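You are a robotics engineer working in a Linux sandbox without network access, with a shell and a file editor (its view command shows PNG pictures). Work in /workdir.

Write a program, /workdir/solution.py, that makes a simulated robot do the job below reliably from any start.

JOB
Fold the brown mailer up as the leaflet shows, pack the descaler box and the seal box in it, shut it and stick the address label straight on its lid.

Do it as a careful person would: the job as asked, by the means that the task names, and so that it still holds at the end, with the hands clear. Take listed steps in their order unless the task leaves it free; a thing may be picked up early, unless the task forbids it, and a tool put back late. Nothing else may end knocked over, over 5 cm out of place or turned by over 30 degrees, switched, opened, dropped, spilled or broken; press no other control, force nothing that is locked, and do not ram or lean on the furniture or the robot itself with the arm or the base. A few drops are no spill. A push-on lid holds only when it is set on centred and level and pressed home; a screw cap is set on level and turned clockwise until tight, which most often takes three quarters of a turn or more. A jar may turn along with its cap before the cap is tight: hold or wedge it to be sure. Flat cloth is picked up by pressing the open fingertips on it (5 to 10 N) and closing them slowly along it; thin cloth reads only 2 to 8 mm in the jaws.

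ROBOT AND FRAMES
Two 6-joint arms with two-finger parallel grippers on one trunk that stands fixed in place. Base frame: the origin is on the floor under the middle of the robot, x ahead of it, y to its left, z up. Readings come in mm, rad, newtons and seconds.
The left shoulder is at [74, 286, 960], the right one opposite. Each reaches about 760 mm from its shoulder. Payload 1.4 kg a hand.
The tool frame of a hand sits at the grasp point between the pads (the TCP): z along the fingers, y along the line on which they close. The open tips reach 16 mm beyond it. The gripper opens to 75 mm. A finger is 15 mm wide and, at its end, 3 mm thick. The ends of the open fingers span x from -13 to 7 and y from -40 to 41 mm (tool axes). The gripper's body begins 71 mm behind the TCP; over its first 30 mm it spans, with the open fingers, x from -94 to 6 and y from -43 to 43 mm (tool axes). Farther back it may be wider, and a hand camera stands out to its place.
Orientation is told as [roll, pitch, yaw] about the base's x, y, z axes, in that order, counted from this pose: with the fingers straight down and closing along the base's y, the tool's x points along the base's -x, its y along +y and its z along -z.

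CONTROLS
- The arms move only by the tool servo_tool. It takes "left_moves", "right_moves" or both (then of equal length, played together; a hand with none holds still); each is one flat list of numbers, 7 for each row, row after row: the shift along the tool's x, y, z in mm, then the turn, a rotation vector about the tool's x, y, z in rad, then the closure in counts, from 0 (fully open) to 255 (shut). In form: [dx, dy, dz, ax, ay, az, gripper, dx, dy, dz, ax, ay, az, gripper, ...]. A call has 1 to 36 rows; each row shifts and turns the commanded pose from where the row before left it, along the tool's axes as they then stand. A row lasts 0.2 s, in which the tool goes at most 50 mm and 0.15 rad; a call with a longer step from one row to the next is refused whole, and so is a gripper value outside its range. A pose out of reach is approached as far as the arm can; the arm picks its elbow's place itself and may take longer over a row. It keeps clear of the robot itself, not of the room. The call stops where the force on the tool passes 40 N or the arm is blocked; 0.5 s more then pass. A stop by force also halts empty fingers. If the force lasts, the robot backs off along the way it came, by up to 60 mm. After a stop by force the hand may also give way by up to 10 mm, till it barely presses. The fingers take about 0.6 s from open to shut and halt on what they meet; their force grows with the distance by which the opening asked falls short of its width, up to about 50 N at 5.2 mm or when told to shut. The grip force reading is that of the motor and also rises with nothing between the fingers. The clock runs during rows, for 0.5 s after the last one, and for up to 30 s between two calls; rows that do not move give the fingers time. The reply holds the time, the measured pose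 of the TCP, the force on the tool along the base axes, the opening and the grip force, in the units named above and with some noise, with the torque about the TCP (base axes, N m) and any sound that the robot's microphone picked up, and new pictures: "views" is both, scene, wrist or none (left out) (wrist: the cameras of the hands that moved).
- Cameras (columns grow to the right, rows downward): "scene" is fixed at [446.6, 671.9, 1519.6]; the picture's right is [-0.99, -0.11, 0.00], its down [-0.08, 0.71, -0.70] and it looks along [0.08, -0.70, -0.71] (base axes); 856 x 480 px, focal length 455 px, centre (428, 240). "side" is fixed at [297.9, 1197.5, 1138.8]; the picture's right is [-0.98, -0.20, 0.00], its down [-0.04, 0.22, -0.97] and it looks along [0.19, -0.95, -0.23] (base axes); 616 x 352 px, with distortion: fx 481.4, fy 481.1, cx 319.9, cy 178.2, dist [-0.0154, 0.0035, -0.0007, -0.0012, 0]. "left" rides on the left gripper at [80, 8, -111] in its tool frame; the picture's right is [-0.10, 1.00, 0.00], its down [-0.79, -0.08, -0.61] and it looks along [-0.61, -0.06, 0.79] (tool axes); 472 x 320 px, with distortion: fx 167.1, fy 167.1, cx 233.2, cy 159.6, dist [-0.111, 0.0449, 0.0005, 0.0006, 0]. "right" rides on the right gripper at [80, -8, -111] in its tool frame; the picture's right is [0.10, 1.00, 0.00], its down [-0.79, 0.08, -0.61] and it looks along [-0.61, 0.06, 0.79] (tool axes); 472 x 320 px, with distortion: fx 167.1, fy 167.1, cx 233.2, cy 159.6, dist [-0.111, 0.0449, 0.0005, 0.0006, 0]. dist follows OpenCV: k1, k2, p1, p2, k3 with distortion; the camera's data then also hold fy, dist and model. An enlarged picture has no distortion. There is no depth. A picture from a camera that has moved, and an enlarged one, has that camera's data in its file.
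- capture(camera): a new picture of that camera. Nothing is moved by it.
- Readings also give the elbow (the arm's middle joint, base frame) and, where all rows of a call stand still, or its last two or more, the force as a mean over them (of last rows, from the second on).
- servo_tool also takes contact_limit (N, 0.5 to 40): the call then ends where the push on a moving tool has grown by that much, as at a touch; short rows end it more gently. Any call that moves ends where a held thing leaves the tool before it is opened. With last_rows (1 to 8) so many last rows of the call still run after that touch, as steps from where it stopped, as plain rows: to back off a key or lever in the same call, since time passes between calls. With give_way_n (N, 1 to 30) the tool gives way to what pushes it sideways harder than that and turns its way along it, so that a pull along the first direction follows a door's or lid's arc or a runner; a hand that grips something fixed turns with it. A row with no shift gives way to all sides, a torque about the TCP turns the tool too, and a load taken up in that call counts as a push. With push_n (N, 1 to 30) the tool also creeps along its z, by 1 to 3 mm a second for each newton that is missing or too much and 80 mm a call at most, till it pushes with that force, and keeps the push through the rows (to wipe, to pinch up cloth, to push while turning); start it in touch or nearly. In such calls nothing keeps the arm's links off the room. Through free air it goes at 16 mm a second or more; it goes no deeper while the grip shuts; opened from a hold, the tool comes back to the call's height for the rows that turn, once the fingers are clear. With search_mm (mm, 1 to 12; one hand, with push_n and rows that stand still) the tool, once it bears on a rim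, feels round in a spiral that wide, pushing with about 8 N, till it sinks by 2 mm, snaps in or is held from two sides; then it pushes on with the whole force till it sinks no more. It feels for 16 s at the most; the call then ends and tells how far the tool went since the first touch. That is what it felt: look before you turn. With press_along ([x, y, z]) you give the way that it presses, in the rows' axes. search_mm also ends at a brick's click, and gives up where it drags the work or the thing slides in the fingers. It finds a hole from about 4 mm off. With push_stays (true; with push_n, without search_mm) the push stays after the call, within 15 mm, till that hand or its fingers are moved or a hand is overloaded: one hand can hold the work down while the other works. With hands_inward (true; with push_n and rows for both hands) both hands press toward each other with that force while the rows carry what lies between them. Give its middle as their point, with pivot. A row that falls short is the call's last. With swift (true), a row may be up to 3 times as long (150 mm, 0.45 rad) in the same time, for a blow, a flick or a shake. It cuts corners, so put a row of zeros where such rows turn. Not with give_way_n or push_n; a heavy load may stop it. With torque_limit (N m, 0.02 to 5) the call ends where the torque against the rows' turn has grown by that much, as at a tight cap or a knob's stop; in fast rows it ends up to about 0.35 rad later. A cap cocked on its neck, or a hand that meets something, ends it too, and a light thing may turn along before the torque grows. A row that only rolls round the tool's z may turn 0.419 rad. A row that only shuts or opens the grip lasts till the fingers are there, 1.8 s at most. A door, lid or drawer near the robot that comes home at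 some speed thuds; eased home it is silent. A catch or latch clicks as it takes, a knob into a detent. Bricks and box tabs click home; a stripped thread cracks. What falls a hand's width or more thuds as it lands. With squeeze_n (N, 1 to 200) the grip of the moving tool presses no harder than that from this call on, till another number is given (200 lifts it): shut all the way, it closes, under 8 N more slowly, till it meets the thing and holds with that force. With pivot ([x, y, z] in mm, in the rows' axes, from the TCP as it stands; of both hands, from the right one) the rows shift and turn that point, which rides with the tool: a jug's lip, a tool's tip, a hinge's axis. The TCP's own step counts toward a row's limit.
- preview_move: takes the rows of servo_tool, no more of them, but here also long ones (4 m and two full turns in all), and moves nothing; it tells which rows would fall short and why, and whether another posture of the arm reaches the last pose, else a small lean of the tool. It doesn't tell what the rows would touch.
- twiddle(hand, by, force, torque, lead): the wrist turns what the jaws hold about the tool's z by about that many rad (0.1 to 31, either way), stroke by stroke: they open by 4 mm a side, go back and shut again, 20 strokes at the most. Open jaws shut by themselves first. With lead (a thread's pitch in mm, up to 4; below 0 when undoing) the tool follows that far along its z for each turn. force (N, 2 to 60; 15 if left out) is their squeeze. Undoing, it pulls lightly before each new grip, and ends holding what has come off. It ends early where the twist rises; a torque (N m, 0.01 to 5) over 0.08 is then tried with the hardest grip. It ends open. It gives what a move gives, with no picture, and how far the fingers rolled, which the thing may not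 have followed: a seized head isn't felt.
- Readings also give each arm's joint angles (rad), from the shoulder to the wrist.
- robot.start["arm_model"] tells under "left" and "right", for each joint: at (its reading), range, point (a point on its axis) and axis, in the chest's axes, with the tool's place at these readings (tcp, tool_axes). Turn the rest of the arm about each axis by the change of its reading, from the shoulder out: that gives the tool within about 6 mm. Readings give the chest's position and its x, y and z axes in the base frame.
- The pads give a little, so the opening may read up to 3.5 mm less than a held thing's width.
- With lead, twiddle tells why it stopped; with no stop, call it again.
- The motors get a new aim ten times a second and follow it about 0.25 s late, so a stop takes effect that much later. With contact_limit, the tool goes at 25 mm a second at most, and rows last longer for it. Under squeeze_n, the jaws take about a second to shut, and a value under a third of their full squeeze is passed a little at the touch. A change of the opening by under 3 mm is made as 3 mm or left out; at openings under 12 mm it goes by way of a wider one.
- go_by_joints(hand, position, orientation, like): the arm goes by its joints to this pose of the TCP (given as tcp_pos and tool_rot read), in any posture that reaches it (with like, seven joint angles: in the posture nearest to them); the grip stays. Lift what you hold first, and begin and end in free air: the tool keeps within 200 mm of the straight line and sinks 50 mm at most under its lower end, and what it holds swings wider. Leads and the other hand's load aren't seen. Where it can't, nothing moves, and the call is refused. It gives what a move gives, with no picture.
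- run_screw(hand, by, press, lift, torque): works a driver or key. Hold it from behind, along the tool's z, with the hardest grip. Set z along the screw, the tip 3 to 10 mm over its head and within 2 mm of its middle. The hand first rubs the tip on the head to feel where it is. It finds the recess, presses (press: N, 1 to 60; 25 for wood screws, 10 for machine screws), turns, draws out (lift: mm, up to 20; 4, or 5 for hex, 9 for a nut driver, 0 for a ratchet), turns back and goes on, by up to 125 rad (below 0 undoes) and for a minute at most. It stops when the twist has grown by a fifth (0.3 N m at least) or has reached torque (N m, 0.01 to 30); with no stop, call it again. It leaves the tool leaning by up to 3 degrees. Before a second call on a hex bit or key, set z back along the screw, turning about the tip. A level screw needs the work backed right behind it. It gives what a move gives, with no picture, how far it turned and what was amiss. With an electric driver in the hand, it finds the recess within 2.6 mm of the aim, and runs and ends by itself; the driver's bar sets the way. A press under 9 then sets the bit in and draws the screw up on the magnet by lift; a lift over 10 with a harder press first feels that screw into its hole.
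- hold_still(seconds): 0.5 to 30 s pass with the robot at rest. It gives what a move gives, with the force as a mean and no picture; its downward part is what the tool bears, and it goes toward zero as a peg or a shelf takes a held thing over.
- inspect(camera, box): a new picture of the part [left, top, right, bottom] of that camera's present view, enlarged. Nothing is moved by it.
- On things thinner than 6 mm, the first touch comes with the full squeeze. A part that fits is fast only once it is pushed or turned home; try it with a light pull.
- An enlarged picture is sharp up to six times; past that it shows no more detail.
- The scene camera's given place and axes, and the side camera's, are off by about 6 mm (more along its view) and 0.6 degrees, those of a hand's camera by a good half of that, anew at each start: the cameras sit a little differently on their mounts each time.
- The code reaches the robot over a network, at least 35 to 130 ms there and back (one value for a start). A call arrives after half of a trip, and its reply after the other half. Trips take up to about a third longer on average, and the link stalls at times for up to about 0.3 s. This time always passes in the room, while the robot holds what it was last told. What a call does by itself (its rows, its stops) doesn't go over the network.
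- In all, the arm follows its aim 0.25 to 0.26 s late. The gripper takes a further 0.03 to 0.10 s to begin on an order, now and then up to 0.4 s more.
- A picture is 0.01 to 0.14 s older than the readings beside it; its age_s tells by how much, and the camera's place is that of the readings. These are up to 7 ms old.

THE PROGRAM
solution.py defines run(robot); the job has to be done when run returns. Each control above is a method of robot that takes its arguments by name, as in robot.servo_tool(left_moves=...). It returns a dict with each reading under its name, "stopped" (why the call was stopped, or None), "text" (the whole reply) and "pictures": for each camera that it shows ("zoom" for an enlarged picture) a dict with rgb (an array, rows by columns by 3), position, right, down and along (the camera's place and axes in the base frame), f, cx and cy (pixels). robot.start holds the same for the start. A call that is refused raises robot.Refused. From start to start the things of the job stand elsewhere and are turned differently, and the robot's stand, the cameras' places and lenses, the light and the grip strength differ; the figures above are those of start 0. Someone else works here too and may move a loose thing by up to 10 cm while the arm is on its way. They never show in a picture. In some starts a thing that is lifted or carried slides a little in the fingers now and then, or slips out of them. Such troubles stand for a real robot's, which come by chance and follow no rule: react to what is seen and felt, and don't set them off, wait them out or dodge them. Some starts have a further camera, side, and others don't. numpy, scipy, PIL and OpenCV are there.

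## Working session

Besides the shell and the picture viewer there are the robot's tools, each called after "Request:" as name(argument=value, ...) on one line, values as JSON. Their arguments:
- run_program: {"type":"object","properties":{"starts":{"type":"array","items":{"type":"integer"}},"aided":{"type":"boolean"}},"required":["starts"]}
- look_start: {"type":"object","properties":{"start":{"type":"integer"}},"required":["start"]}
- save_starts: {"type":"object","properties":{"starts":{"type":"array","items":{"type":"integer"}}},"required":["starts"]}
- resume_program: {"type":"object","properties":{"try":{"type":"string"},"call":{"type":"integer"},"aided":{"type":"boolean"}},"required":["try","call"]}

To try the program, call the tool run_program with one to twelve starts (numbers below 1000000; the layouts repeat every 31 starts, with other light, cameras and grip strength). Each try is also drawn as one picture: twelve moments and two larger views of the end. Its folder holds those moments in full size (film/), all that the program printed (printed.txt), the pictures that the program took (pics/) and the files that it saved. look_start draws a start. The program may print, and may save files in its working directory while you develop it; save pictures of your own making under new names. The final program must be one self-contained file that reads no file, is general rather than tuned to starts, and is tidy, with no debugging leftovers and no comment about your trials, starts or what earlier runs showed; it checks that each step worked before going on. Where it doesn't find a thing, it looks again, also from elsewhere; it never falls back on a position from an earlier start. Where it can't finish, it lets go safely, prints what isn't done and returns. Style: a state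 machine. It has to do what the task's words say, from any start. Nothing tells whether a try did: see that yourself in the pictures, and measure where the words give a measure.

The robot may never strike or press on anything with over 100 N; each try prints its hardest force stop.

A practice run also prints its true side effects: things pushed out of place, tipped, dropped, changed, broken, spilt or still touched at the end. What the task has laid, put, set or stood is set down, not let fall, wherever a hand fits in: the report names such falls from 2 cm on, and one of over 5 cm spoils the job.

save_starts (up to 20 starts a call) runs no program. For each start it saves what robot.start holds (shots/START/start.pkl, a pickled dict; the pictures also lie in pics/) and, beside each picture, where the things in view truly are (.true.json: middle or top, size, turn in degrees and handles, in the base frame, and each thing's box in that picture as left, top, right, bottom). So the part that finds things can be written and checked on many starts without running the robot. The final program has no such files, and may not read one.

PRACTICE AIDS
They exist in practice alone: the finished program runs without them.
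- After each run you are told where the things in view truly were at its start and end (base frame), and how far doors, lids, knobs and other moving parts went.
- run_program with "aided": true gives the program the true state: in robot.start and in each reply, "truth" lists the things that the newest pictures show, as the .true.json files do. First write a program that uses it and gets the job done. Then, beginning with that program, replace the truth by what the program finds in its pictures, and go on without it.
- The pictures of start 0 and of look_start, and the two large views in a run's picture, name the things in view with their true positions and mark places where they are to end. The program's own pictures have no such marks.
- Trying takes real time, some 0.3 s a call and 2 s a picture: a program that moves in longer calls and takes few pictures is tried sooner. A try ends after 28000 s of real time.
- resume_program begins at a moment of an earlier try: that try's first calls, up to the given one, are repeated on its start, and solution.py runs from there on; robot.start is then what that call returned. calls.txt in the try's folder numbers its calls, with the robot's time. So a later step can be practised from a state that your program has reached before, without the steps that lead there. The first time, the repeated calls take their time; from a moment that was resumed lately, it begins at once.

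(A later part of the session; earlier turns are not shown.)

Request:
run_program(starts=[189,160,181,183,161,162,163,164,165,166,167,168])

```text
start 189: the program ran to its end; ended at 2067 s after 1218 calls; force stops 1, the hardest at 40 N; side effects: none; picture: runs/136_start189/film.png
truly, at the start (base frame, mm): brown mailer middle [358.0, 215.0, 741.0], turned -51.0 degrees; descaler box middle [651.0, -135.0, 762.0], turned 106.0 degrees; brown mailer inside top [362.0, 217.0, 743.0], turned -51.0 degrees; seal box middle [570.0, -158.0, 761.0], turned 106.0 degrees; address label middle [476.0, -186.0, 827.0], turned 106.0 degrees; brown mailer front wall middle [286.0, 157.0, 741.0], turned to 0.0 degrees (shut 90.0, open 0.0); brown mailer right front ear middle [364.0, 62.0, 741.0], turned to -0.0 degrees (shut 90.0, open 0.0); brown mailer left front ear middle [210.0, 252.0, 741.0], turned to -0.0 degrees (shut 90.0, open 0.0); brown mailer right outer wall middle [440.0, 114.0, 741.0], turned to 0.0 degrees (shut 90.0, open 0.0); brown mailer left outer wall middle [277.0, 316.0, 741.0], turned to 0.0 degrees (shut 90.0, open 0.0); brown mailer back wall middle [431.0, 273.0, 741.0], turned to -0.0 degrees (shut 90.0, open 0.0); brown mailer right wall top middle [462.0, 87.0, 741.0], turned to 0.0 degrees (shut 90.0, open 0.0); brown mailer left wall top middle [255.0, 343.0, 741.0], turned to 0.0 degrees (shut 90.0, open 0.0); brown mailer right back ear middle [507.0, 177.0, 741.0], turned to 0.0 degrees (shut 90.0, open 0.0); brown mailer right inner wall middle [484.0, 60.0, 741.0], turned to 0.0 degrees (shut 90.0, open 0.0); brown mailer left back ear middle [353.0, 368.0, 741.0], turned to 0.0 degrees (shut 90.0, open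 0.0)
truly, at the end (base frame, mm): brown mailer middle [390.0, 203.0, 741.0], turned -84.0 degrees; descaler box middle [398.0, 233.0, 753.0], turned 7.0 degrees; brown mailer inside top [394.0, 203.0, 743.0], turned -84.0 degrees; seal box middle [414.0, 169.0, 752.0], turned -177.0 degrees; address label middle [547.0, -160.0, 752.0], turned 109.0 degrees; brown mailer left wall top middle [380.0, 297.0, 805.0], turned to 80.6 degrees (shut 90.0, open 0.0); brown mailer left front ear middle [346.0, 294.0, 772.0], turned to 89.5 degrees (shut 90.0, open 0.0); brown mailer left outer wall middle [380.0, 301.0, 773.0], turned to 89.6 degrees (shut 90.0, open 0.0); brown mailer left inner wall middle [380.0, 294.0, 775.0], turned to 98.7 degrees (shut 90.0, open 0.0); brown mailer left lid wing middle [381.0, 288.0, 779.0], turned to 91.8 degrees (shut 90.0, open 0.0); label feeder middle [439.0, -196.0, 789.0], turned 106.0 degrees; brown mailer left back ear middle [413.0, 301.0, 771.0], turned to 89.6 degrees (shut 90.0, open 0.0); brown mailer front wall middle [328.0, 196.0, 773.0], turned to 89.2 degrees (shut 90.0, open 0.0); brown mailer tuck flap middle [331.0, 197.0, 772.0], turned to 88.6 degrees (shut 90.0, open 0.0)
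truly, parts that move: brown mailer front wall turns from 90 (shut) to 0 (open) degrees: 0 at the start, 0 to 136.2 on the way, 89.2 at the end; brown mailer right front ear turns from 90 (shut) to 0 (open) degrees: -0 at the start, -2.6 to 151.8 on the way, 89.5 at the end; brown mailer left front ear turns from 90 (shut) to 0 (open) degrees: -0 at the start, -2.6 to 152.4 on the way, 89.5 at the end; brown mailer right outer wall turns from 90 (shut) to 0 (open) degrees: 0 at the start, -0.1 to 90.4 on the way, 89.6 at the end; brown mailer left outer wall turns from 90 (shut) to 0 (open) degrees: 0 at the start, 0 to 90.4 on the way, 89.6 at the end; brown mailer back wall turns from 90 (shut) to 0 (open) degrees: -0 at the start, -0 to 161.6 on the way, 91.2 at the end; brown mailer right wall top turns from 90 (shut) to 0 (open) degrees: 0 at the start, 0 to 99.3 on the way, 85.2 at the end; brown mailer left wall top turns from 90 (shut) to 0 (open) degrees: 0 at the start, 0 to 99.4 on the way, 80.6 at the end
Trouble in packing: the right hand cannot reach [ 581. -189.  846.]
Trouble in peeling label: the address label was not found
Trouble in peeling label: the address label was not found
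Trouble in peeling label: the address label was not found
Trouble in peeling label: the address label was not found
Trouble in peeling label: the address label was not found
Trouble in peeling label: the address label was not found
Not done: peeling label, and the steps after it

start 160: the program ran to its end; ended at 2025 s after 1109 calls; force stops 0; side effects: none; picture: runs/136_start160/film.png
truly, at the start (base frame, mm): brown mailer middle [404.0, 169.0, 741.0], turned -79.0 degrees; descaler box middle [674.0, -91.0, 762.0], turned 107.0 degrees; brown mailer inside top [408.0, 170.0, 743.0], turned -79.0 degrees; seal box middle [593.0, -115.0, 761.0], turned 107.0 degrees; address label middle [499.0, -144.0, 827.0], turned 107.0 degrees; label feeder middle [462.0, -155.0, 789.0], turned 107.0 degrees; brown mailer right front ear middle [337.0, 32.0, 741.0], turned to -0.0 degrees (shut 90.0, open 0.0); brown mailer right inner wall middle [441.0, -27.0, 741.0], turned to 0.0 degrees (shut 90.0, open 0.0); brown mailer front wall middle [313.0, 152.0, 741.0], turned to 0.0 degrees (shut 90.0, open 0.0); brown mailer right wall top middle [435.0, 7.0, 741.0], turned to 0.0 degrees (shut 90.0, open 0.0); brown mailer left front ear middle [292.0, 272.0, 741.0], turned to -0.0 degrees (shut 90.0, open 0.0); brown mailer right outer wall middle [428.0, 41.0, 741.0], turned to 0.0 degrees (shut 90.0, open 0.0); brown mailer left outer wall middle [380.0, 297.0, 741.0], turned to 0.0 degrees (shut 90.0, open 0.0); brown mailer left wall top middle [374.0, 331.0, 741.0], turned to 0.0 degrees (shut 90.0, open 0.0); service pack board middle [564.0, -124.0, 746.0], turned 107.0 degrees; brown mailer left inner wall middle [368.0, 365.0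, 741.0], turned to 0.0 degrees (shut 90.0, open 0.0)
truly, at the end (base frame, mm): brown mailer middle [368.0, 195.0, 741.0], turned -86.0 degrees; descaler box middle [375.0, 230.0, 753.0], turned 5.0 degrees; brown mailer inside top [372.0, 196.0, 743.0], turned -86.0 degrees; seal box middle [389.0, 167.0, 752.0], turned -176.0 degrees; address label middle [365.0, 188.0, 804.0], turned 93.0 degrees; brown mailer left front ear middle [327.0, 288.0, 772.0], turned to 89.5 degrees (shut 90.0, open 0.0)
truly, parts that move: brown mailer right front ear turns from 90 (shut) to 0 (open) degrees: -0 at the start, -4.7 to 153.6 on the way, 89.5 at the end; brown mailer right inner wall turns from 90 (shut) to 0 (open) degrees: 0 at the start, 0 to 109.9 on the way, 94.1 at the end; brown mailer front wall turns from 90 (shut) to 0 (open) degrees: 0 at the start, 0 to 137.5 on the way, 89.2 at the end; brown mailer right wall top turns from 90 (shut) to 0 (open) degrees: 0 at the start, 0 to 99.2 on the way, 85.2 at the end; brown mailer left front ear turns from 90 (shut) to 0 (open) degrees: -0 at the start, -4.7 to 148.1 on the way, 89.5 at the end; brown mailer right outer wall turns from 90 (shut) to 0 (open) degrees: 0 at the start, -0.2 to 90.4 on the way, 89.6 at the end; brown mailer left outer wall turns from 90 (shut) to 0 (open) degrees: 0 at the start, 0 to 90.4 on the way, 89.6 at the end; brown mailer left wall top turns from 90 (shut) to 0 (open) degrees: 0 at the start, 0 to 99.2 on the way, 81.2 at the end
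Trouble in packing: the fingers did not get down beside the descaler box
Trouble in packing: the fingers did not get down beside the descaler box
Trouble in packing: the fingers did not get down beside the descaler box
Trouble in packing: the fingers did not get down beside the descaler box

start 181: the program ran to its end; ended at 1508 s after 897 calls; force stops 0; side effects: none; picture: runs/136_start181/film.png
truly, at the start (base frame, mm): brown mailer middle [346.0, 263.0, 741.0], turned -36.0 degrees; descaler box middle [313.0, -269.0, 762.0], turned -20.0 degrees; brown mailer inside top [349.0, 266.0, 743.0], turned -36.0 degrees; seal box middle [342.0, -189.0, 761.0], turned -20.0 degrees; address label middle [375.0, -97.0, 827.0], turned -20.0 degrees; label feeder middle [388.0, -61.0, 789.0], turned -20.0 degrees; service pack board middle [352.0, -161.0, 746.0], turned -20.0 degrees; brown mailer front wall middle [291.0, 188.0, 741.0], turned to 0.0 degrees (shut 90.0, open 0.0); brown mailer right front ear middle [390.0, 117.0, 741.0], turned to -0.0 degrees (shut 90.0, open 0.0); brown mailer left front ear middle [194.0, 262.0, 741.0], turned to -0.0 degrees (shut 90.0, open 0.0); brown mailer right outer wall middle [451.0, 186.0, 741.0], turned to 0.0 degrees (shut 90.0, open 0.0); brown mailer right wall top middle [479.0, 165.0, 741.0], turned to 0.0 degrees (shut 90.0, open 0.0); brown mailer left outer wall middle [242.0, 340.0, 741.0], turned to 0.0 degrees (shut 90.0, open 0.0); brown mailer back wall middle [402.0, 338.0, 741.0], turned to -0.0 degrees (shut 90.0, open 0.0); brown mailer right inner wall middle [507.0, 145.0, 741.0], turned to 0.0 degrees (shut 90.0, open 0.0); brown mailer left wall top middle [214.0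, 361.0, 741.0], turned to 0.0 degrees (shut 90.0, open 0.0)
truly, at the end (base frame, mm): brown mailer middle [380.0, 194.0, 741.0], turned -85.0 degrees; descaler box middle [387.0, 224.0, 753.0], turned 7.0 degrees; brown mailer inside top [384.0, 194.0, 743.0], turned -85.0 degrees; seal box middle [403.0, 166.0, 752.0], turned 4.0 degrees; address label middle [374.0, 188.0, 804.0], turned 93.0 degrees; brown mailer left wall top middle [372.0, 289.0, 805.0], turned to 81.4 degrees (shut 90.0, open 0.0); brown mailer left front ear middle [338.0, 286.0, 772.0], turned to 89.5 degrees (shut 90.0, open 0.0); brown mailer left outer wall middle [372.0, 292.0, 773.0], turned to 89.6 degrees (shut 90.0, open 0.0); brown mailer left lid wing middle [373.0, 280.0, 779.0], turned to 90.7 degrees (shut 90.0, open 0.0); brown mailer left inner wall middle [373.0, 285.0, 775.0], turned to 97.9 degrees (shut 90.0, open 0.0); brown mailer left back ear middle [406.0, 291.0, 771.0], turned to 89.6 degrees (shut 90.0, open 0.0); brown mailer lid middle [381.0, 194.0, 802.0], turned to 91.1 degrees (shut 90.0, open 0.0); brown mailer front wall middle [319.0, 189.0, 773.0], turned to 89.2 degrees (shut 90.0, open 0.0); brown mailer tuck flap middle [322.0, 189.0, 772.0], turned to 88.5 degrees (shut 90.0, open 0.0); brown mailer back wall middle [441.0, 199.0, 773.0], turned to 91.1 degrees (shut 90.0, open 0.0)
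truly, parts that move: brown mailer front wall turns from 90 (shut) to 0 (open) degrees: 0 at the start, 0 to 137.9 on the way, 89.2 at the end; brown mailer right front ear turns from 90 (shut) to 0 (open) degrees: -0 at the start, -5.7 to 153.3 on the way, 89.5 at the end; brown mailer left front ear turns from 90 (shut) to 0 (open) degrees: -0 at the start, -5.7 to 146.1 on the way, 89.5 at the end; brown mailer right outer wall turns from 90 (shut) to 0 (open) degrees: 0 at the start, -0.1 to 90.4 on the way, 89.6 at the end; brown mailer right wall top turns from 90 (shut) to 0 (open) degrees: 0 at the start, 0 to 99.2 on the way, 82.4 at the end; brown mailer left outer wall turns from 90 (shut) to 0 (open) degrees: 0 at the start, 0 to 90.4 on the way, 89.6 at the end; brown mailer back wall turns from 90 (shut) to 0 (open) degrees: -0 at the start, -0 to 162.9 on the way, 91.1 at the end; brown mailer right inner wall turns from 90 (shut) to 0 (open) degrees: 0 at the start, -1.3 to 110.6 on the way, 96.9 at the end

start 183: the program ran to its end; ended at 1452 s after 864 calls; force stops 0; side effects: none; picture: runs/136_start183/film.png
truly, at the start (base frame, mm): brown mailer middle [446.0, 269.0, 741.0], turned -50.0 degrees; descaler box middle [588.0, -54.0, 762.0], turned 171.0 degrees; brown mailer inside top [449.0, 271.0, 743.0], turned -50.0 degrees; seal box middle [575.0, -138.0, 761.0], turned 171.0 degrees; address label middle [559.0, -235.0, 827.0], turned 171.0 degrees; brown mailer front wall middle [374.0, 209.0, 741.0], turned to 0.0 degrees (shut 90.0, open 0.0); brown mailer left front ear middle [297.0, 304.0, 741.0], turned to -0.0 degrees (shut 90.0, open 0.0); brown mailer left outer wall middle [362.0, 369.0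, 741.0], turned to 0.0 degrees (shut 90.0, open 0.0); brown mailer right front ear middle [453.0, 116.0, 741.0], turned to -0.0 degrees (shut 90.0, open 0.0); brown mailer left wall top middle [340.0, 395.0, 741.0], turned to 0.0 degrees (shut 90.0, open 0.0); brown mailer left inner wall middle [318.0, 422.0, 741.0], turned to 0.0 degrees (shut 90.0, open 0.0); brown mailer right outer wall middle [529.0, 169.0, 741.0], turned to 0.0 degrees (shut 90.0, open 0.0); brown mailer back wall middle [517.0, 328.0, 741.0], turned to -0.0 degrees (shut 90.0, open 0.0); brown mailer left back ear middle [438.0, 422.0, 741.0], turned to 0.0 degrees (shut 90.0, open 0.0); brown mailer right wall top middle [551.0, 142.0, 741.0], turned to 0.0 degrees (shut 90.0, open 0.0); brown mailer right inner wall middle [573.0, 116.0, 741.0], turned to 0.0 degrees (shut 90.0, open 0.0)
truly, at the end (base frame, mm): brown mailer middle [371.0, 200.0, 741.0], turned -84.0 degrees; descaler box middle [376.0, 233.0, 753.0], turned -173.0 degrees; brown mailer inside top [375.0, 201.0, 743.0], turned -84.0 degrees; seal box middle [396.0, 173.0, 752.0], turned -174.0 degrees; address label middle [378.0, 189.0, 804.0], turned -84.0 degrees; brown mailer left wall top middle [362.0, 295.0, 805.0], turned to 81.5 degrees (shut 90.0, open 0.0); brown mailer left front ear middle [328.0, 292.0, 772.0], turned to 89.5 degrees (shut 90.0, open 0.0); brown mailer left outer wall middle [362.0, 298.0, 773.0], turned to 89.6 degrees (shut 90.0, open 0.0); brown mailer left inner wall middle [362.0, 291.0, 774.0], turned to 97.8 degrees (shut 90.0, open 0.0); brown mailer left lid wing middle [363.0, 286.0, 779.0], turned to 91.7 degrees (shut 90.0, open 0.0); brown mailer left back ear middle [395.0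, 298.0, 771.0], turned to 89.6 degrees (shut 90.0, open 0.0); brown mailer lid middle [371.0, 200.0, 802.0], turned to 91.1 degrees (shut 90.0, open 0.0); brown mailer front wall middle [309.0, 194.0, 773.0], turned to 89.3 degrees (shut 90.0, open 0.0); brown mailer tuck flap middle [312.0, 195.0, 772.0], turned to 88.5 degrees (shut 90.0, open 0.0); brown mailer back wall middle [432.0, 206.0, 773.0], turned to 91.1 degrees (shut 90.0, open 0.0)
truly, parts that move: brown mailer front wall turns from 90 (shut) to 0 (open) degrees: 0 at the start, 0 to 135.3 on the way, 89.3 at the end; brown mailer left front ear turns from 90 (shut) to 0 (open) degrees: -0 at the start, -1.6 to 150.5 on the way, 89.5 at the end; brown mailer left outer wall turns from 90 (shut) to 0 (open) degrees: 0 at the start, -1.2 to 90.4 on the way, 89.6 at the end; brown mailer right front ear turns from 90 (shut) to 0 (open) degrees: -0 at the start, -1.6 to 154.3 on the way, 89.6 at the end; brown mailer left wall top turns from 90 (shut) to 0 (open) degrees: 0 at the start, 0 to 99.2 on the way, 81.5 at the end; brown mailer left inner wall turns from 90 (shut) to 0 (open) degrees: 0 at the start, 0 to 111 on the way, 97.8 at the end; brown mailer right outer wall turns from 90 (shut) to 0 (open) degrees: 0 at the start, 0 to 90.4 on the way, 89.7 at the end; brown mailer back wall turns from 90 (shut) to 0 (open) degrees: -0 at the start, -0 to 162.8 on the way, 91.1 at the end

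start 161: the program ran to its end; ended at 1486 s after 932 calls; force stops 0; side effects: none; picture: runs/136_start161/film.png
truly, at the start (base frame, mm): brown mailer middle [439.0, 63.0, 741.0], turned -96.0 degrees; descaler box middle [457.0, -231.0, 762.0], turned -167.0 degrees; brown mailer inside top [443.0, 63.0, 743.0], turned -96.0 degrees; seal box middle [476.0, -314.0, 761.0], turned -167.0 degrees; address label middle [497.0, -409.0, 827.0], turned -167.0 degrees; brown mailer front wall middle [347.0, 72.0, 741.0], turned to 0.0 degrees (shut 90.0, open 0.0); brown mailer right front ear middle [336.0, -50.0, 741.0], turned to -0.0 degrees (shut 90.0, open 0.0); brown mailer left front ear middle [360.0, 194.0, 741.0], turned to -0.0 degrees (shut 90.0, open 0.0); brown mailer right outer wall middle [427.0, -66.0, 741.0], turned to 0.0 degrees (shut 90.0, open 0.0); brown mailer right wall top middle [423.0, -101.0, 741.0], turned to 0.0 degrees (shut 90.0, open 0.0); brown mailer right inner wall middle [420.0, -135.0, 741.0], turned to 0.0 degrees (shut 90.0, open 0.0); label feeder middle [505.0, -446.0, 789.0], turned -167.0 degrees; brown mailer left outer wall middle [452.0, 192.0, 741.0], turned to 0.0 degrees (shut 90.0, open 0.0); brown mailer back wall middle [532.0, 54.0, 741.0], turned to -0.0 degrees (shut 90.0, open 0.0); brown mailer left wall top middle [455.0, 227.0, 741.0], turned to 0.0 degrees (shut 90.0, open 0.0); brown mailer right back ear middle [519.0, -68.0, 741.0], turned to 0.0 degrees (shut 90.0, open 0.0)
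truly, at the end (base frame, mm): brown mailer middle [368.0, 196.0, 741.0], turned -84.0 degrees; descaler box middle [375.0, 230.0, 753.0], turned -173.0 degrees; brown mailer inside top [372.0, 196.0, 743.0], turned -84.0 degrees; seal box middle [392.0, 169.0, 752.0], turned -174.0 degrees; address label middle [373.0, 185.0, 804.0], turned -84.0 degrees; label feeder middle [506.0, -446.0, 789.0], turned -168.0 degrees; service pack board middle [482.0, -343.0, 746.0], turned -167.0 degrees; brown mailer left wall top middle [358.0, 291.0, 805.0], turned to 82.6 degrees (shut 90.0, open 0.0); brown mailer left front ear middle [323.0, 287.0, 772.0], turned to 89.5 degrees (shut 90.0, open 0.0); brown mailer left outer wall middle [357.0, 294.0, 773.0], turned to 89.6 degrees (shut 90.0, open 0.0); brown mailer left inner wall middle [358.0, 287.0, 774.0], turned to 96.7 degrees (shut 90.0, open 0.0); brown mailer left lid wing middle [359.0, 282.0, 779.0], turned to 92.0 degrees (shut 90.0, open 0.0); brown mailer left back ear middle [391.0, 294.0, 771.0], turned to 89.6 degrees (shut 90.0, open 0.0)
truly, parts that move: brown mailer front wall turns from 90 (shut) to 0 (open) degrees: 0 at the start, 0 to 137.3 on the way, 89.3 at the end; brown mailer right front ear turns from 90 (shut) to 0 (open) degrees: -0 at the start, -4.7 to 157 on the way, 89.5 at the end; brown mailer left front ear turns from 90 (shut) to 0 (open) degrees: -0 at the start, -4.7 to 147.2 on the way, 89.5 at the end; brown mailer right outer wall turns from 90 (shut) to 0 (open) degrees: 0 at the start, 0 to 90.4 on the way, 89.6 at the end; brown mailer right wall top turns from 90 (shut) to 0 (open) degrees: 0 at the start, 0 to 83.6 on the way, 80.4 at the end; brown mailer right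 inner wall turns from 90 (shut) to 0 (open) degrees: 0 at the start, 0 to 111.3 on the way, 98.8 at the end; brown mailer left outer wall turns from 90 (shut) to 0 (open) degrees: 0 at the start, -2.1 to 90.4 on the way, 89.6 at the end; brown mailer back wall turns from 90 (shut) to 0 (open) degrees: -0 at the start, -0 to 162.8 on the way, 91.1 at the end
Trouble in raising front: the front wall was not lifted

start 162: the program ran to its end; ended at 1456 s after 920 calls; force stops 0; side effects: none; picture: runs/136_start162/film.png
truly, at the start (base frame, mm): brown mailer middle [385.0, 95.0, 741.0], turned -109.0 degrees; descaler box middle [628.0, -238.0, 762.0], turned 120.0 degrees; brown mailer inside top [388.0, 94.0, 743.0], turned -109.0 degrees; seal box middle [554.0, -280.0, 761.0], turned 120.0 degrees; address label middle [469.0, -329.0, 827.0], turned 120.0 degrees; brown mailer right front ear middle [258.0, 9.0, 741.0], turned to -0.0 degrees (shut 90.0, open 0.0); label feeder middle [436.0, -348.0, 789.0], turned 120.0 degrees; brown mailer front wall middle [297.0, 125.0, 741.0], turned to 0.0 degrees (shut 90.0, open 0.0); brown mailer right outer wall middle [343.0, -28.0, 741.0], turned to 0.0 degrees (shut 90.0, open 0.0); brown mailer right wall top middle [332.0, -61.0, 741.0], turned to 0.0 degrees (shut 90.0, open 0.0); brown mailer right inner wall middle [321.0, -93.0, 741.0], turned to 0.0 degrees (shut 90.0, open 0.0); brown mailer right back ear middle [432.0, -50.0, 741.0], turned to 0.0 degrees (shut 90.0, open 0.0); brown mailer left front ear middle [337.0, 241.0, 741.0], turned to -0.0 degrees (shut 90.0, open 0.0); brown mailer back wall middle [473.0, 65.0, 741.0], turned to -0.0 degrees (shut 90.0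, open 0.0); service pack board middle [528.0, -295.0, 746.0], turned 120.0 degrees; brown mailer left outer wall middle [426.0, 218.0, 741.0], turned to 0.0 degrees (shut 90.0, open 0.0)
truly, at the end (base frame, mm): brown mailer middle [326.0, 208.0, 741.0], turned -80.0 degrees; descaler box middle [334.0, 242.0, 753.0], turned -169.0 degrees; brown mailer inside top [330.0, 208.0, 743.0], turned -80.0 degrees; seal box middle [354.0, 179.0, 752.0], turned -170.0 degrees; address label middle [334.0, 198.0, 804.0], turned -78.0 degrees; label feeder middle [436.0, -348.0, 789.0], turned 120.0 degrees; service pack board middle [528.0, -295.0, 746.0], turned 120.0 degrees; brown mailer left wall top middle [309.0, 301.0, 805.0], turned to 86.4 degrees (shut 90.0, open 0.0)
truly, parts that move: brown mailer right front ear turns from 90 (shut) to 0 (open) degrees: -0 at the start, -3.6 to 150.9 on the way, 89.5 at the end; brown mailer front wall turns from 90 (shut) to 0 (open) degrees: 0 at the start, 0 to 136.7 on the way, 89.4 at the end; brown mailer right outer wall turns from 90 (shut) to 0 (open) degrees: 0 at the start, -0.3 to 90.4 on the way, 89.6 at the end; brown mailer right wall top turns from 90 (shut) to 0 (open) degrees: 0 at the start, 0 to 99.3 on the way, 82.5 at the end; brown mailer right inner wall turns from 90 (shut) to 0 (open) degrees: 0 at the start, 0 to 110 on the way, 96.8 at the end; brown mailer right back ear turns from 90 (shut) to 0 (open) degrees: 0 at the start, -78.8 to 147.4 on the way, 89.6 at the end; brown mailer left front ear turns from 90 (shut) to 0 (open) degrees: -0 at the start, -3.6 to 148.5 on the way, 89.5 at the end; brown mailer back wall turns from 90 (shut) to 0 (open) degrees: -0 at the start, -0 to 163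 on the way, 91 at the end
Trouble in shutting: a move was cut short: row 1 (row 1: the arm would meet the robot's body; short by 6.0 mm and 0.017 rad)

start 163: the program ran to its end; ended at 1686 s after 983 calls; force stops 0; side effects: none; picture: runs/136_start163/film.png
truly, at the start (base frame, mm): brown mailer middle [446.0, 314.0, 741.0], turned -100.0 degrees; descaler box middle [635.0, -56.0, 762.0], turned 163.0 degrees; brown mailer inside top [450.0, 313.0, 743.0], turned -100.0 degrees; seal box middle [610.0, -137.0, 761.0], turned 163.0 degrees; address label middle [582.0, -231.0, 827.0], turned 163.0 degrees; brown mailer right front ear middle [334.0, 209.0, 741.0], turned to -0.0 degrees (shut 90.0, open 0.0); brown mailer right outer wall middle [423.0, 186.0, 741.0], turned to 0.0 degrees (shut 90.0, open 0.0); brown mailer front wall middle [355.0, 330.0, 741.0], turned to 0.0 degrees (shut 90.0, open 0.0); brown mailer right wall top middle [417.0, 151.0, 741.0], turned to 0.0 degrees (shut 90.0, open 0.0); brown mailer right inner wall middle [411.0, 118.0, 741.0], turned to 0.0 degrees (shut 90.0, open 0.0); brown mailer right back ear middle [515.0, 177.0, 741.0], turned to 0.0 degrees (shut 90.0, open 0.0); brown mailer back wall middle [538.0, 297.0, 741.0], turned to -0.0 degrees (shut 90.0, open 0.0); brown mailer left front ear middle [378.0, 450.0, 741.0], turned to -0.0 degrees (shut 90.0, open 0.0); brown mailer left outer wall middle [469.0, 442.0, 741.0], turned to 0.0 degrees (shut 90.0, open 0.0); brown mailer right lid wing middle [609.0, 172.0, 741.0], turned to 0.0 degrees (shut 90.0, open 0.0); brown mailer left wall top middle [475.0, 476.0, 741.0], turned to 0.0 degrees (shut 90.0, open 0.0)
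truly, at the end (base frame, mm): brown mailer middle [380.0, 197.0, 741.0], turned -84.0 degrees; descaler box middle [386.0, 228.0, 753.0], turned -173.0 degrees; brown mailer inside top [384.0, 197.0, 743.0], turned -84.0 degrees; seal box middle [403.0, 171.0, 752.0], turned -174.0 degrees; address label middle [393.0, 182.0, 804.0], turned -85.0 degrees; brown mailer left wall top middle [370.0, 292.0, 805.0], turned to 80.9 degrees (shut 90.0, open 0.0); brown mailer left front ear middle [336.0, 288.0, 772.0], turned to 89.5 degrees (shut 90.0, open 0.0); brown mailer left outer wall middle [370.0, 295.0, 773.0], turned to 89.6 degrees (shut 90.0, open 0.0); brown mailer left lid wing middle [371.0, 283.0, 779.0], turned to 90.4 degrees (shut 90.0, open 0.0); brown mailer left inner wall middle [370.0, 288.0, 775.0], turned to 98.4 degrees (shut 90.0, open 0.0); brown mailer left back ear middle [403.0, 295.0, 771.0], turned to 89.6 degrees (shut 90.0, open 0.0); brown mailer lid middle [380.0, 197.0, 802.0], turned to 91.0 degrees (shut 90.0, open 0.0); brown mailer front wall middle [318.0, 191.0, 773.0], turned to 89.2 degrees (shut 90.0, open 0.0); brown mailer tuck flap middle [321.0, 191.0, 772.0], turned to 88.6 degrees (shut 90.0, open 0.0); brown mailer back wall middle [440.0, 203.0, 773.0], turned to 91.2 degrees (shut 90.0, open 0.0)
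truly, parts that move: brown mailer right front ear turns from 90 (shut) to 0 (open) degrees: -0 at the start, -1.4 to 155.8 on the way, 89.6 at the end; brown mailer right outer wall turns from 90 (shut) to 0 (open) degrees: 0 at the start, 0 to 90.4 on the way, 89.7 at the end; brown mailer front wall turns from 90 (shut) to 0 (open) degrees: 0 at the start, 0 to 135.2 on the way, 89.2 at the end; brown mailer right wall top turns from 90 (shut) to 0 (open) degrees: 0 at the start, 0 to 82.1 on the way, 79.1 at the end; brown mailer right inner wall turns from 90 (shut) to 0 (open) degrees: 0 at the start, 0 to 112.9 on the way, 100.1 at the end; brown mailer right back ear turns from 90 (shut) to 0 (open) degrees: 0 at the start, -78.8 to 146.6 on the way, 89.6 at the end; brown mailer back wall turns from 90 (shut) to 0 (open) degrees: -0 at the start, -0 to 162.9 on the way, 91.2 at the end; brown mailer left front ear turns from 90 (shut) to 0 (open) degrees: -0 at the start, -1.4 to 147 on the way, 89.5 at the end
Trouble in packing: the fingers did not get down beside the seal box
Trouble in packing: the fingers did not get down beside the seal box
Trouble in packing: the fingers did not get down beside the seal box
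Trouble in packing: the fingers did not get down beside the seal box

start 164: the program ran to its end; ended at 1449 s after 882 calls; force stops 0; side effects: none; picture: runs/136_start164/film.png
truly, at the start (base frame, mm): brown mailer middle [477.0, 306.0, 741.0], turned -79.0 degrees; descaler box middle [486.0, -86.0, 762.0], turned -118.0 degrees; brown mailer inside top [480.0, 306.0, 743.0], turned -79.0 degrees; seal box middle [561.0, -125.0, 761.0], turned -118.0 degrees; address label middle [648.0, -171.0, 827.0], turned -118.0 degrees; brown mailer front wall middle [385.0, 288.0, 741.0], turned to 0.0 degrees (shut 90.0, open 0.0); brown mailer right front ear middle [409.0, 168.0, 741.0], turned to -0.0 degrees (shut 90.0, open 0.0); brown mailer left front ear middle [364.0, 409.0, 741.0], turned to -0.0 degrees (shut 90.0, open 0.0); brown mailer right outer wall middle [501.0, 178.0, 741.0], turned to 0.0 degrees (shut 90.0, open 0.0); brown mailer right wall top middle [508.0, 144.0, 741.0], turned to 0.0 degrees (shut 90.0, open 0.0); brown mailer right inner wall middle [514.0, 110.0, 741.0], turned to 0.0 degrees (shut 90.0, open 0.0); brown mailer left outer wall middle [452.0, 433.0, 741.0], turned to 0.0 degrees (shut 90.0, open 0.0); brown mailer back wall middle [568.0, 323.0, 741.0], turned to -0.0 degrees (shut 90.0, open 0.0); brown mailer left wall top middle [446.0, 467.0, 741.0], turned to 0.0 degrees (shut 90.0, open 0.0); brown mailer right back ear middle [590.0, 203.0, 741.0], turned to 0.0 degrees (shut 90.0, open 0.0); brown mailer left inner wall middle [439.0, 501.0, 741.0], turned to 0.0 degrees (shut 90.0, open 0.0)
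truly, at the end (base frame, mm): brown mailer middle [385.0, 203.0, 741.0], turned -85.0 degrees; descaler box middle [391.0, 233.0, 753.0], turned -174.0 degrees; brown mailer inside top [389.0, 203.0, 743.0], turned -85.0 degrees; seal box middle [407.0, 169.0, 752.0], turned -176.0 degrees; address label middle [395.0, 191.0, 804.0], turned -85.0 degrees; brown mailer left wall top middle [377.0, 297.0, 805.0], turned to 81.3 degrees (shut 90.0, open 0.0); brown mailer left front ear middle [342.0, 294.0, 772.0], turned to 89.5 degrees (shut 90.0, open 0.0); brown mailer left outer wall middle [376.0, 301.0, 773.0], turned to 89.6 degrees (shut 90.0, open 0.0); brown mailer left inner wall middle [377.0, 294.0, 775.0], turned to 98.0 degrees (shut 90.0, open 0.0); brown mailer left lid wing middle [378.0, 288.0, 779.0], turned to 93.3 degrees (shut 90.0, open 0.0); brown mailer left back ear middle [410.0, 300.0, 771.0], turned to 89.6 degrees (shut 90.0, open 0.0); brown mailer lid middle [385.0, 203.0, 802.0], turned to 91.0 degrees (shut 90.0, open 0.0); brown mailer front wall middle [323.0, 197.0, 773.0], turned to 89.2 degrees (shut 90.0, open 0.0); brown mailer tuck flap middle [326.0, 197.0, 772.0], turned to 88.5 degrees (shut 90.0, open 0.0); brown mailer back wall middle [446.0, 208.0, 773.0], turned to 91.2 degrees (shut 90.0, open 0.0)
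truly, parts that move: brown mailer front wall turns from 90 (shut) to 0 (open) degrees: 0 at the start, 0 to 137.1 on the way, 89.2 at the end; brown mailer right front ear turns from 90 (shut) to 0 (open) degrees: -0 at the start, -4.2 to 152 on the way, 89.5 at the end; brown mailer left front ear turns from 90 (shut) to 0 (open) degrees: -0 at the start, -4.2 to 153.1 on the way, 89.5 at the end; brown mailer right outer wall turns from 90 (shut) to 0 (open) degrees: 0 at the start, 0 to 90.4 on the way, 89.6 at the end; brown mailer right wall top turns from 90 (shut) to 0 (open) degrees: 0 at the start, 0 to 99.2 on the way, 83 at the end; brown mailer right inner wall turns from 90 (shut) to 0 (open) degrees: 0 at the start, 0 to 110.6 on the way, 96.3 at the end; brown mailer left outer wall turns from 90 (shut) to 0 (open) degrees: 0 at the start, -0.3 to 90.4 on the way, 89.6 at the end; brown mailer back wall turns from 90 (shut) to 0 (open) degrees: -0 at the start, -0 to 162.7 on the way, 91.2 at the end

start 165: the program ran to its end; ended at 1659 s after 1063 calls; force stops 0; side effects: none; picture: runs/136_start165/film.png
truly, at the start (base frame, mm): brown mailer middle [416.0, 331.0, 741.0], turned -117.0 degrees; descaler box middle [459.0, -102.0, 762.0], turned -83.0 degrees; brown mailer inside top [420.0, 329.0, 743.0], turned -117.0 degrees; seal box middle [544.0, -91.0, 761.0], turned -83.0 degrees; address label middle [641.0, -78.0, 827.0], turned -83.0 degrees; brown mailer right front ear middle [280.0, 263.0, 741.0], turned to -0.0 degrees (shut 90.0, open 0.0); brown mailer right outer wall middle [358.0, 215.0, 741.0], turned to 0.0 degrees (shut 90.0, open 0.0); brown mailer right wall top middle [342.0, 184.0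, 741.0], turned to 0.0 degrees (shut 90.0, open 0.0); brown mailer right inner wall middle [327.0, 153.0, 741.0], turned to 0.0 degrees (shut 90.0, open 0.0); brown mailer front wall middle [334.0, 373.0, 741.0], turned to 0.0 degrees (shut 90.0, open 0.0); brown mailer right back ear middle [443.0, 181.0, 741.0], turned to 0.0 degrees (shut 90.0, open 0.0); brown mailer back wall middle [500.0, 289.0, 741.0], turned to -0.0 degrees (shut 90.0, open 0.0); brown mailer left front ear middle [390.0, 482.0, 741.0], turned to -0.0 degrees (shut 90.0, open 0.0); brown mailer left outer wall middle [475.0, 447.0, 741.0], turned to 0.0 degrees (shut 90.0, open 0.0); brown mailer right lid wing middle [532.0, 149.0, 741.0], turned to 0.0 degrees (shut 90.0, open 0.0); brown mailer lid middle [581.0, 248.0, 741.0], turned to 0.0 degrees (shut 90.0, open 0.0)
truly, at the end (base frame, mm): brown mailer middle [316.0, 206.0, 741.0], turned -82.0 degrees; descaler box middle [325.0, 241.0, 753.0], turned -171.0 degrees; brown mailer inside top [320.0, 206.0, 743.0], turned -82.0 degrees; seal box middle [342.0, 179.0, 752.0], turned -172.0 degrees; address label middle [321.0, 195.0, 804.0], turned -82.0 degrees; brown mailer left wall top middle [303.0, 300.0, 805.0], turned to 80.3 degrees (shut 90.0, open 0.0); brown mailer left front ear middle [269.0, 295.0, 772.0], turned to 89.5 degrees (shut 90.0, open 0.0); brown mailer left outer wall middle [302.0, 303.0, 773.0], turned to 89.6 degrees (shut 90.0, open 0.0); brown mailer left inner wall middle [303.0, 296.0, 775.0], turned to 99.0 degrees (shut 90.0, open 0.0); brown mailer left lid wing middle [304.0, 291.0, 779.0], turned to 92.2 degrees (shut 90.0, open 0.0); brown mailer left back ear middle [336.0, 305.0, 771.0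], turned to 89.6 degrees (shut 90.0, open 0.0); brown mailer lid middle [317.0, 206.0, 802.0], turned to 91.2 degrees (shut 90.0, open 0.0)
truly, parts that move: brown mailer right front ear turns from 90 (shut) to 0 (open) degrees: -0 at the start, -4.3 to 152.3 on the way, 89.6 at the end; brown mailer right outer wall turns from 90 (shut) to 0 (open) degrees: 0 at the start, 0 to 90.4 on the way, 89.7 at the end; brown mailer right wall top turns from 90 (shut) to 0 (open) degrees: 0 at the start, 0 to 81.4 on the way, 78.6 at the end; brown mailer right inner wall turns from 90 (shut) to 0 (open) degrees: 0 at the start, 0 to 111.2 on the way, 100.7 at the end; brown mailer front wall turns from 90 (shut) to 0 (open) degrees: 0 at the start, 0 to 137.1 on the way, 89.3 at the end; brown mailer right back ear turns from 90 (shut) to 0 (open) degrees: 0 at the start, -78.8 to 148.6 on the way, 89.6 at the end; brown mailer back wall turns from 90 (shut) to 0 (open) degrees: -0 at the start, -0 to 162.8 on the way, 91 at the end; brown mailer left front ear turns from 90 (shut) to 0 (open) degrees: -0 at the start, -4.3 to 148.9 on the way, 89.5 at the end
Trouble in packing: the fingers did not get down beside the seal box
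Trouble in packing: the fingers did not get down beside the seal box
Trouble in packing: the fingers did not get down beside the seal box
Trouble in packing: the fingers did not get down beside the seal box
Trouble in packing: the fingers did not get down beside the seal box
Trouble in shutting: a move was cut short: row 1 (row 1: the arm would meet the robot's body; short by 7.0 mm and 0.0 rad)

start 166: the program ran to its end; ended at 1502 s after 960 calls; force stops 0; side effects: none; picture: runs/136_start166/film.png
truly, at the start (base frame, mm): brown mailer middle [422.0, 200.0, 741.0], turned -93.0 degrees; descaler box middle [342.0, -287.0, 762.0], turned -59.0 degrees; brown mailer inside top [426.0, 199.0, 743.0], turned -93.0 degrees; seal box middle [416.0, -243.0, 761.0], turned -59.0 degrees; address label middle [500.0, -193.0, 827.0], turned -59.0 degrees; brown mailer right front ear middle [324.0, 83.0, 741.0], turned to -0.0 degrees (shut 90.0, open 0.0); brown mailer front wall middle [329.0, 205.0, 741.0], turned to 0.0 degrees (shut 90.0, open 0.0); brown mailer right outer wall middle [415.0, 70.0, 741.0], turned to 0.0 degrees (shut 90.0, open 0.0); brown mailer right wall top middle [413.0, 35.0, 741.0], turned to 0.0 degrees (shut 90.0, open 0.0); brown mailer right inner wall middle [411.0, 1.0, 741.0], turned to 0.0 degrees (shut 90.0, open 0.0); brown mailer left front ear middle [337.0, 327.0, 741.0], turned to -0.0 degrees (shut 90.0, open 0.0); brown mailer right back ear middle [507.0, 72.0, 741.0], turned to 0.0 degrees (shut 90.0, open 0.0); service pack board middle [441.0, -228.0, 746.0], turned -59.0 degrees; brown mailer back wall middle [515.0, 194.0, 741.0], turned to -0.0 degrees (shut 90.0, open 0.0); brown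 mailer left outer wall middle [429.0, 329.0, 741.0], turned to 0.0 degrees (shut 90.0, open 0.0); brown mailer left wall top middle [431.0, 364.0, 741.0], turned to 0.0 degrees (shut 90.0, open 0.0)
truly, at the end (base frame, mm): brown mailer middle [381.0, 193.0, 741.0], turned -85.0 degrees; descaler box middle [390.0, 227.0, 753.0], turned 5.0 degrees; brown mailer inside top [385.0, 194.0, 743.0], turned -85.0 degrees; seal box middle [405.0, 164.0, 752.0], turned 4.0 degrees; address label middle [379.0, 183.0, 804.0], turned -87.0 degrees; brown mailer left wall top middle [373.0, 288.0, 805.0], turned to 81.1 degrees (shut 90.0, open 0.0); brown mailer left front ear middle [338.0, 285.0, 772.0], turned to 89.5 degrees (shut 90.0, open 0.0); brown mailer left outer wall middle [373.0, 291.0, 773.0], turned to 89.6 degrees (shut 90.0, open 0.0); brown mailer left inner wall middle [373.0, 284.0, 775.0], turned to 98.2 degrees (shut 90.0, open 0.0); brown mailer left lid wing middle [374.0, 279.0, 779.0], turned to 91.4 degrees (shut 90.0, open 0.0); service pack board middle [442.0, -228.0, 746.0], turned -59.0 degrees; brown mailer left back ear middle [406.0, 291.0, 771.0], turned to 89.6 degrees (shut 90.0, open 0.0)
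truly, parts that move: brown mailer right front ear turns from 90 (shut) to 0 (open) degrees: -0 at the start, -3.4 to 153.4 on the way, 89.5 at the end; brown mailer front wall turns from 90 (shut) to 0 (open) degrees: 0 at the start, 0 to 136.6 on the way, 89.2 at the end; brown mailer right outer wall turns from 90 (shut) to 0 (open) degrees: 0 at the start, 0 to 90.4 on the way, 89.6 at the end; brown mailer right wall top turns from 90 (shut) to 0 (open) degrees: 0 at the start, 0 to 99.4 on the way, 82.9 at the end; brown mailer right inner wall turns from 90 (shut) to 0 (open) degrees: 0 at the start, 0 to 109.6 on the way, 96.4 at the end; brown mailer left front ear turns from 90 (shut) to 0 (open) degrees: -0 at the start, -3.4 to 152.4 on the way, 89.5 at the end; brown mailer right back ear turns from 90 (shut) to 0 (open) degrees: 0 at the start, -77.8 to 148.6 on the way, 89.6 at the end; brown mailer back wall turns from 90 (shut) to 0 (open) degrees: -0 at the start, -0 to 162.6 on the way, 91.1 at the end
Trouble in packing: the fingers did not get down beside the seal box
Trouble in packing: the fingers did not get down beside the seal box
Trouble in packing: the fingers did not get down beside the seal box
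Trouble in packing: the fingers did not get down beside the seal box

start 167: the program ran to its end; ended at 1420 s after 860 calls; force stops 0; side effects: none; picture: runs/136_start167/film.png
truly, at the start (base frame, mm): brown mailer middle [445.0, 217.0, 741.0], turned -63.0 degrees; descaler box middle [547.0, -205.0, 762.0], turned -62.0 degrees; brown mailer inside top [448.0, 219.0, 743.0], turned -63.0 degrees; seal box middle [621.0, -164.0, 761.0], turned -62.0 degrees; address label middle [708.0, -118.0, 827.0], turned -62.0 degrees; brown mailer front wall middle [362.0, 174.0, 741.0], turned to 0.0 degrees (shut 90.0, open 0.0); brown mailer right front ear middle [420.0, 66.0, 741.0], turned to -0.0 degrees (shut 90.0, open 0.0); brown mailer left front ear middle [307.0, 283.0, 741.0], turned to -0.0 degrees (shut 90.0, open 0.0); brown mailer right outer wall middle [505.0, 101.0, 741.0], turned to 0.0 degrees (shut 90.0, open 0.0); brown mailer right wall top middle [521.0, 70.0, 741.0], turned to 0.0 degrees (shut 90.0, open 0.0); brown mailer left outer wall middle [385.0, 332.0, 741.0], turned to 0.0 degrees (shut 90.0, open 0.0); brown mailer right inner wall middle [536.0, 40.0, 741.0], turned to 0.0 degrees (shut 90.0, open 0.0); brown mailer left wall top middle [369.0, 363.0, 741.0], turned to 0.0 degrees (shut 90.0, open 0.0); brown mailer back wall middle [527.0, 260.0, 741.0], turned to -0.0 degrees (shut 90.0, open 0.0); brown mailer right back ear middle [582.0, 150.0, 741.0], turned to 0.0 degrees (shut 90.0, open 0.0); brown mailer left inner wall middle [353.0, 394.0, 741.0], turned to 0.0 degrees (shut 90.0, open 0.0)
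truly, at the end (base frame, mm): brown mailer middle [385.0, 200.0, 741.0], turned -85.0 degrees; descaler box middle [392.0, 229.0, 753.0], turned 5.0 degrees; brown mailer inside top [389.0, 201.0, 743.0], turned -85.0 degrees; seal box middle [409.0, 167.0, 752.0], turned 4.0 degrees; address label middle [390.0, 189.0, 804.0], turned -85.0 degrees; brown mailer left wall top middle [377.0, 295.0, 805.0], turned to 84.3 degrees (shut 90.0, open 0.0); brown mailer left front ear middle [342.0, 292.0, 772.0], turned to 89.5 degrees (shut 90.0, open 0.0); brown mailer left outer wall middle [376.0, 298.0, 773.0], turned to 89.6 degrees (shut 90.0, open 0.0); brown mailer left inner wall middle [377.0, 291.0, 774.0], turned to 95.0 degrees (shut 90.0, open 0.0); brown mailer left lid wing middle [378.0, 286.0, 779.0], turned to 92.6 degrees (shut 90.0, open 0.0); brown mailer left back ear middle [410.0, 298.0, 771.0], turned to 89.6 degrees (shut 90.0, open 0.0); brown mailer front wall middle [323.0, 195.0, 773.0], turned to 89.2 degrees (shut 90.0, open 0.0); brown mailer tuck flap middle [326.0, 195.0, 772.0], turned to 88.5 degrees (shut 90.0, open 0.0)
truly, parts that move: brown mailer front wall turns from 90 (shut) to 0 (open) degrees: 0 at the start, 0 to 135.7 on the way, 89.2 at the end; brown mailer right front ear turns from 90 (shut) to 0 (open) degrees: -0 at the start, -2.1 to 150.2 on the way, 89.5 at the end; brown mailer left front ear turns from 90 (shut) to 0 (open) degrees: -0 at the start, -2.1 to 151.7 on the way, 89.5 at the end; brown mailer right outer wall turns from 90 (shut) to 0 (open) degrees: 0 at the start, 0 to 90.4 on the way, 89.6 at the end; brown mailer right wall top turns from 90 (shut) to 0 (open) degrees: 0 at the start, 0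 to 99 on the way, 84.1 at the end; brown mailer left outer wall turns from 90 (shut) to 0 (open) degrees: 0 at the start, -0.2 to 90.4 on the way, 89.6 at the end; brown mailer right inner wall turns from 90 (shut) to 0 (open) degrees: 0 at the start, 0 to 106.7 on the way, 95.2 at the end; brown mailer left wall top turns from 90 (shut) to 0 (open) degrees: 0 at the start, -0.9 to 99.2 on the way, 84.3 at the end

start 168: the program ran to its end; ended at 1440 s after 898 calls; force stops 0; side effects: none; picture: runs/136_start168/film.png
truly, at the start (base frame, mm): brown mailer middle [361.0, 130.0, 741.0], turned -71.0 degrees; descaler box middle [375.0, -413.0, 762.0], turned -8.0 degrees; brown mailer inside top [365.0, 132.0, 743.0], turned -71.0 degrees; seal box middle [387.0, -329.0, 761.0], turned -8.0 degrees; address label middle [400.0, -232.0, 827.0], turned -8.0 degrees; label feeder middle [405.0, -194.0, 789.0], turned -8.0 degrees; brown mailer front wall middle [274.0, 100.0, 741.0], turned to 0.0 degrees (shut 90.0, open 0.0); brown mailer right front ear middle [315.0, -16.0, 741.0], turned to -0.0 degrees (shut 90.0, open 0.0); service pack board middle [391.0, -299.0, 746.0], turned -8.0 degrees; brown mailer right outer wall middle [404.0, 8.0, 741.0], turned to 0.0 degrees (shut 90.0, open 0.0); brown mailer right wall top middle [416.0, -25.0, 741.0], turned to 0.0 degrees (shut 90.0, open 0.0); brown mailer right inner wall middle [427.0, -58.0, 741.0], turned to 0.0 degrees (shut 90.0, open 0.0); brown mailer left front ear middle [234.0, 215.0, 741.0], turned to -0.0 degrees (shut 90.0, open 0.0); brown mailer right back ear middle [489.0, 45.0, 741.0], turned to 0.0 degrees (shut 90.0, open 0.0); brown mailer back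 wall middle [449.0, 161.0, 741.0], turned to -0.0 degrees (shut 90.0, open 0.0); brown mailer left outer wall middle [319.0, 253.0, 741.0], turned to 0.0 degrees (shut 90.0, open 0.0)
truly, at the end (base frame, mm): brown mailer middle [349.0, 193.0, 741.0], turned -85.0 degrees; descaler box middle [360.0, 227.0, 753.0], turned 5.0 degrees; brown mailer inside top [353.0, 193.0, 743.0], turned -85.0 degrees; seal box middle [374.0, 164.0, 752.0], turned 5.0 degrees; address label middle [339.0, 182.0, 803.0], turned 94.0 degrees; service pack board middle [391.0, -299.0, 746.0], turned -8.0 degrees; label feeder middle [405.0, -194.0, 789.0], turned -8.0 degrees
truly, parts that move: brown mailer front wall turns from 90 (shut) to 0 (open) degrees: 0 at the start, 0 to 136.7 on the way, 89.4 at the end; brown mailer right front ear turns from 90 (shut) to 0 (open) degrees: -0 at the start, -3.5 to 151 on the way, 89.5 at the end; brown mailer right outer wall turns from 90 (shut) to 0 (open) degrees: 0 at the start, 0 to 90.4 on the way, 89.6 at the end; brown mailer right wall top turns from 90 (shut) to 0 (open) degrees: 0 at the start, 0 to 99.1 on the way, 84.6 at the end; brown mailer right inner wall turns from 90 (shut) to 0 (open) degrees: 0 at the start, 0 to 106.9 on the way, 94.7 at the end; brown mailer left front ear turns from 90 (shut) to 0 (open) degrees: -0 at the start, -3.5 to 149.7 on the way, 89.5 at the end; brown mailer right back ear turns from 90 (shut) to 0 (open) degrees: 0 at the start, -78.8 to 146.4 on the way, 89.6 at the end; brown mailer back wall turns from 90 (shut) to 0 (open) degrees: -0 at the start, -0 to 163 on the way, 91 at the end
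```

```bash
cd /workdir; ls runs/136_start189 runs/136_start189/film; ls runs/136_start189/pics | wc -l; head -3 runs/136_start189/calls.txt; cat mont.py
```

```text
runs/136_start189:
calls.txt
film
film.png
pics
printed.txt
solution.py

runs/136_start189/film:
00_0s.png
01_39s.png
02_95s.png
03_184s.png
04_285s.png
05_436s.png
06_662s.png
07_852s.png
08_1055s.png
09_1301s.png
10_1695s.png
11_2067s.png
516
1 3.1 s servo_tool
2 4.9 s servo_tool
3 4.9 s capture
import sys,glob,cv2,numpy as np,os
# usage: mont.py [run|-] cols scale pattern... ; makes pics/m.png
def last(): return sorted(glob.glob('/workdir/runs/*'))[-1]
run=last() if sys.argv[1]=='-' else sorted(glob.glob('/workdir/runs/%s*'%sys.argv[1]),key=len)[0]
cols=int(sys.argv[2]);sc=float(sys.argv[3]);fs=[]
for p in sys.argv[4:]: fs+=sorted(glob.glob(os.path.join(run,p)))
ims=[]
for f in fs:
    im=cv2.imread(f);im=cv2.resize(im,None,fx=sc,fy=sc,interpolation=cv2.INTER_AREA);cv2.putText(im,os.path.basename(f)[:-4],(3,14),0,.5,(0,255,255),1);ims.append(im)
H=max(i.shape[0] for i in ims);W=max(i.shape[1] for i in ims)
o=np.zeros((H*((len(ims)+cols-1)//cols),W*cols,3),np.uint8)
for k,im in enumerate(ims): o[k//cols*H:k//cols*H+im.shape[0],k%cols*W:k%cols*W+im.shape[1]]=im
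cv2.imwrite('/workdir/pics/m.png',o);print(run,len(ims),o.shape)
```

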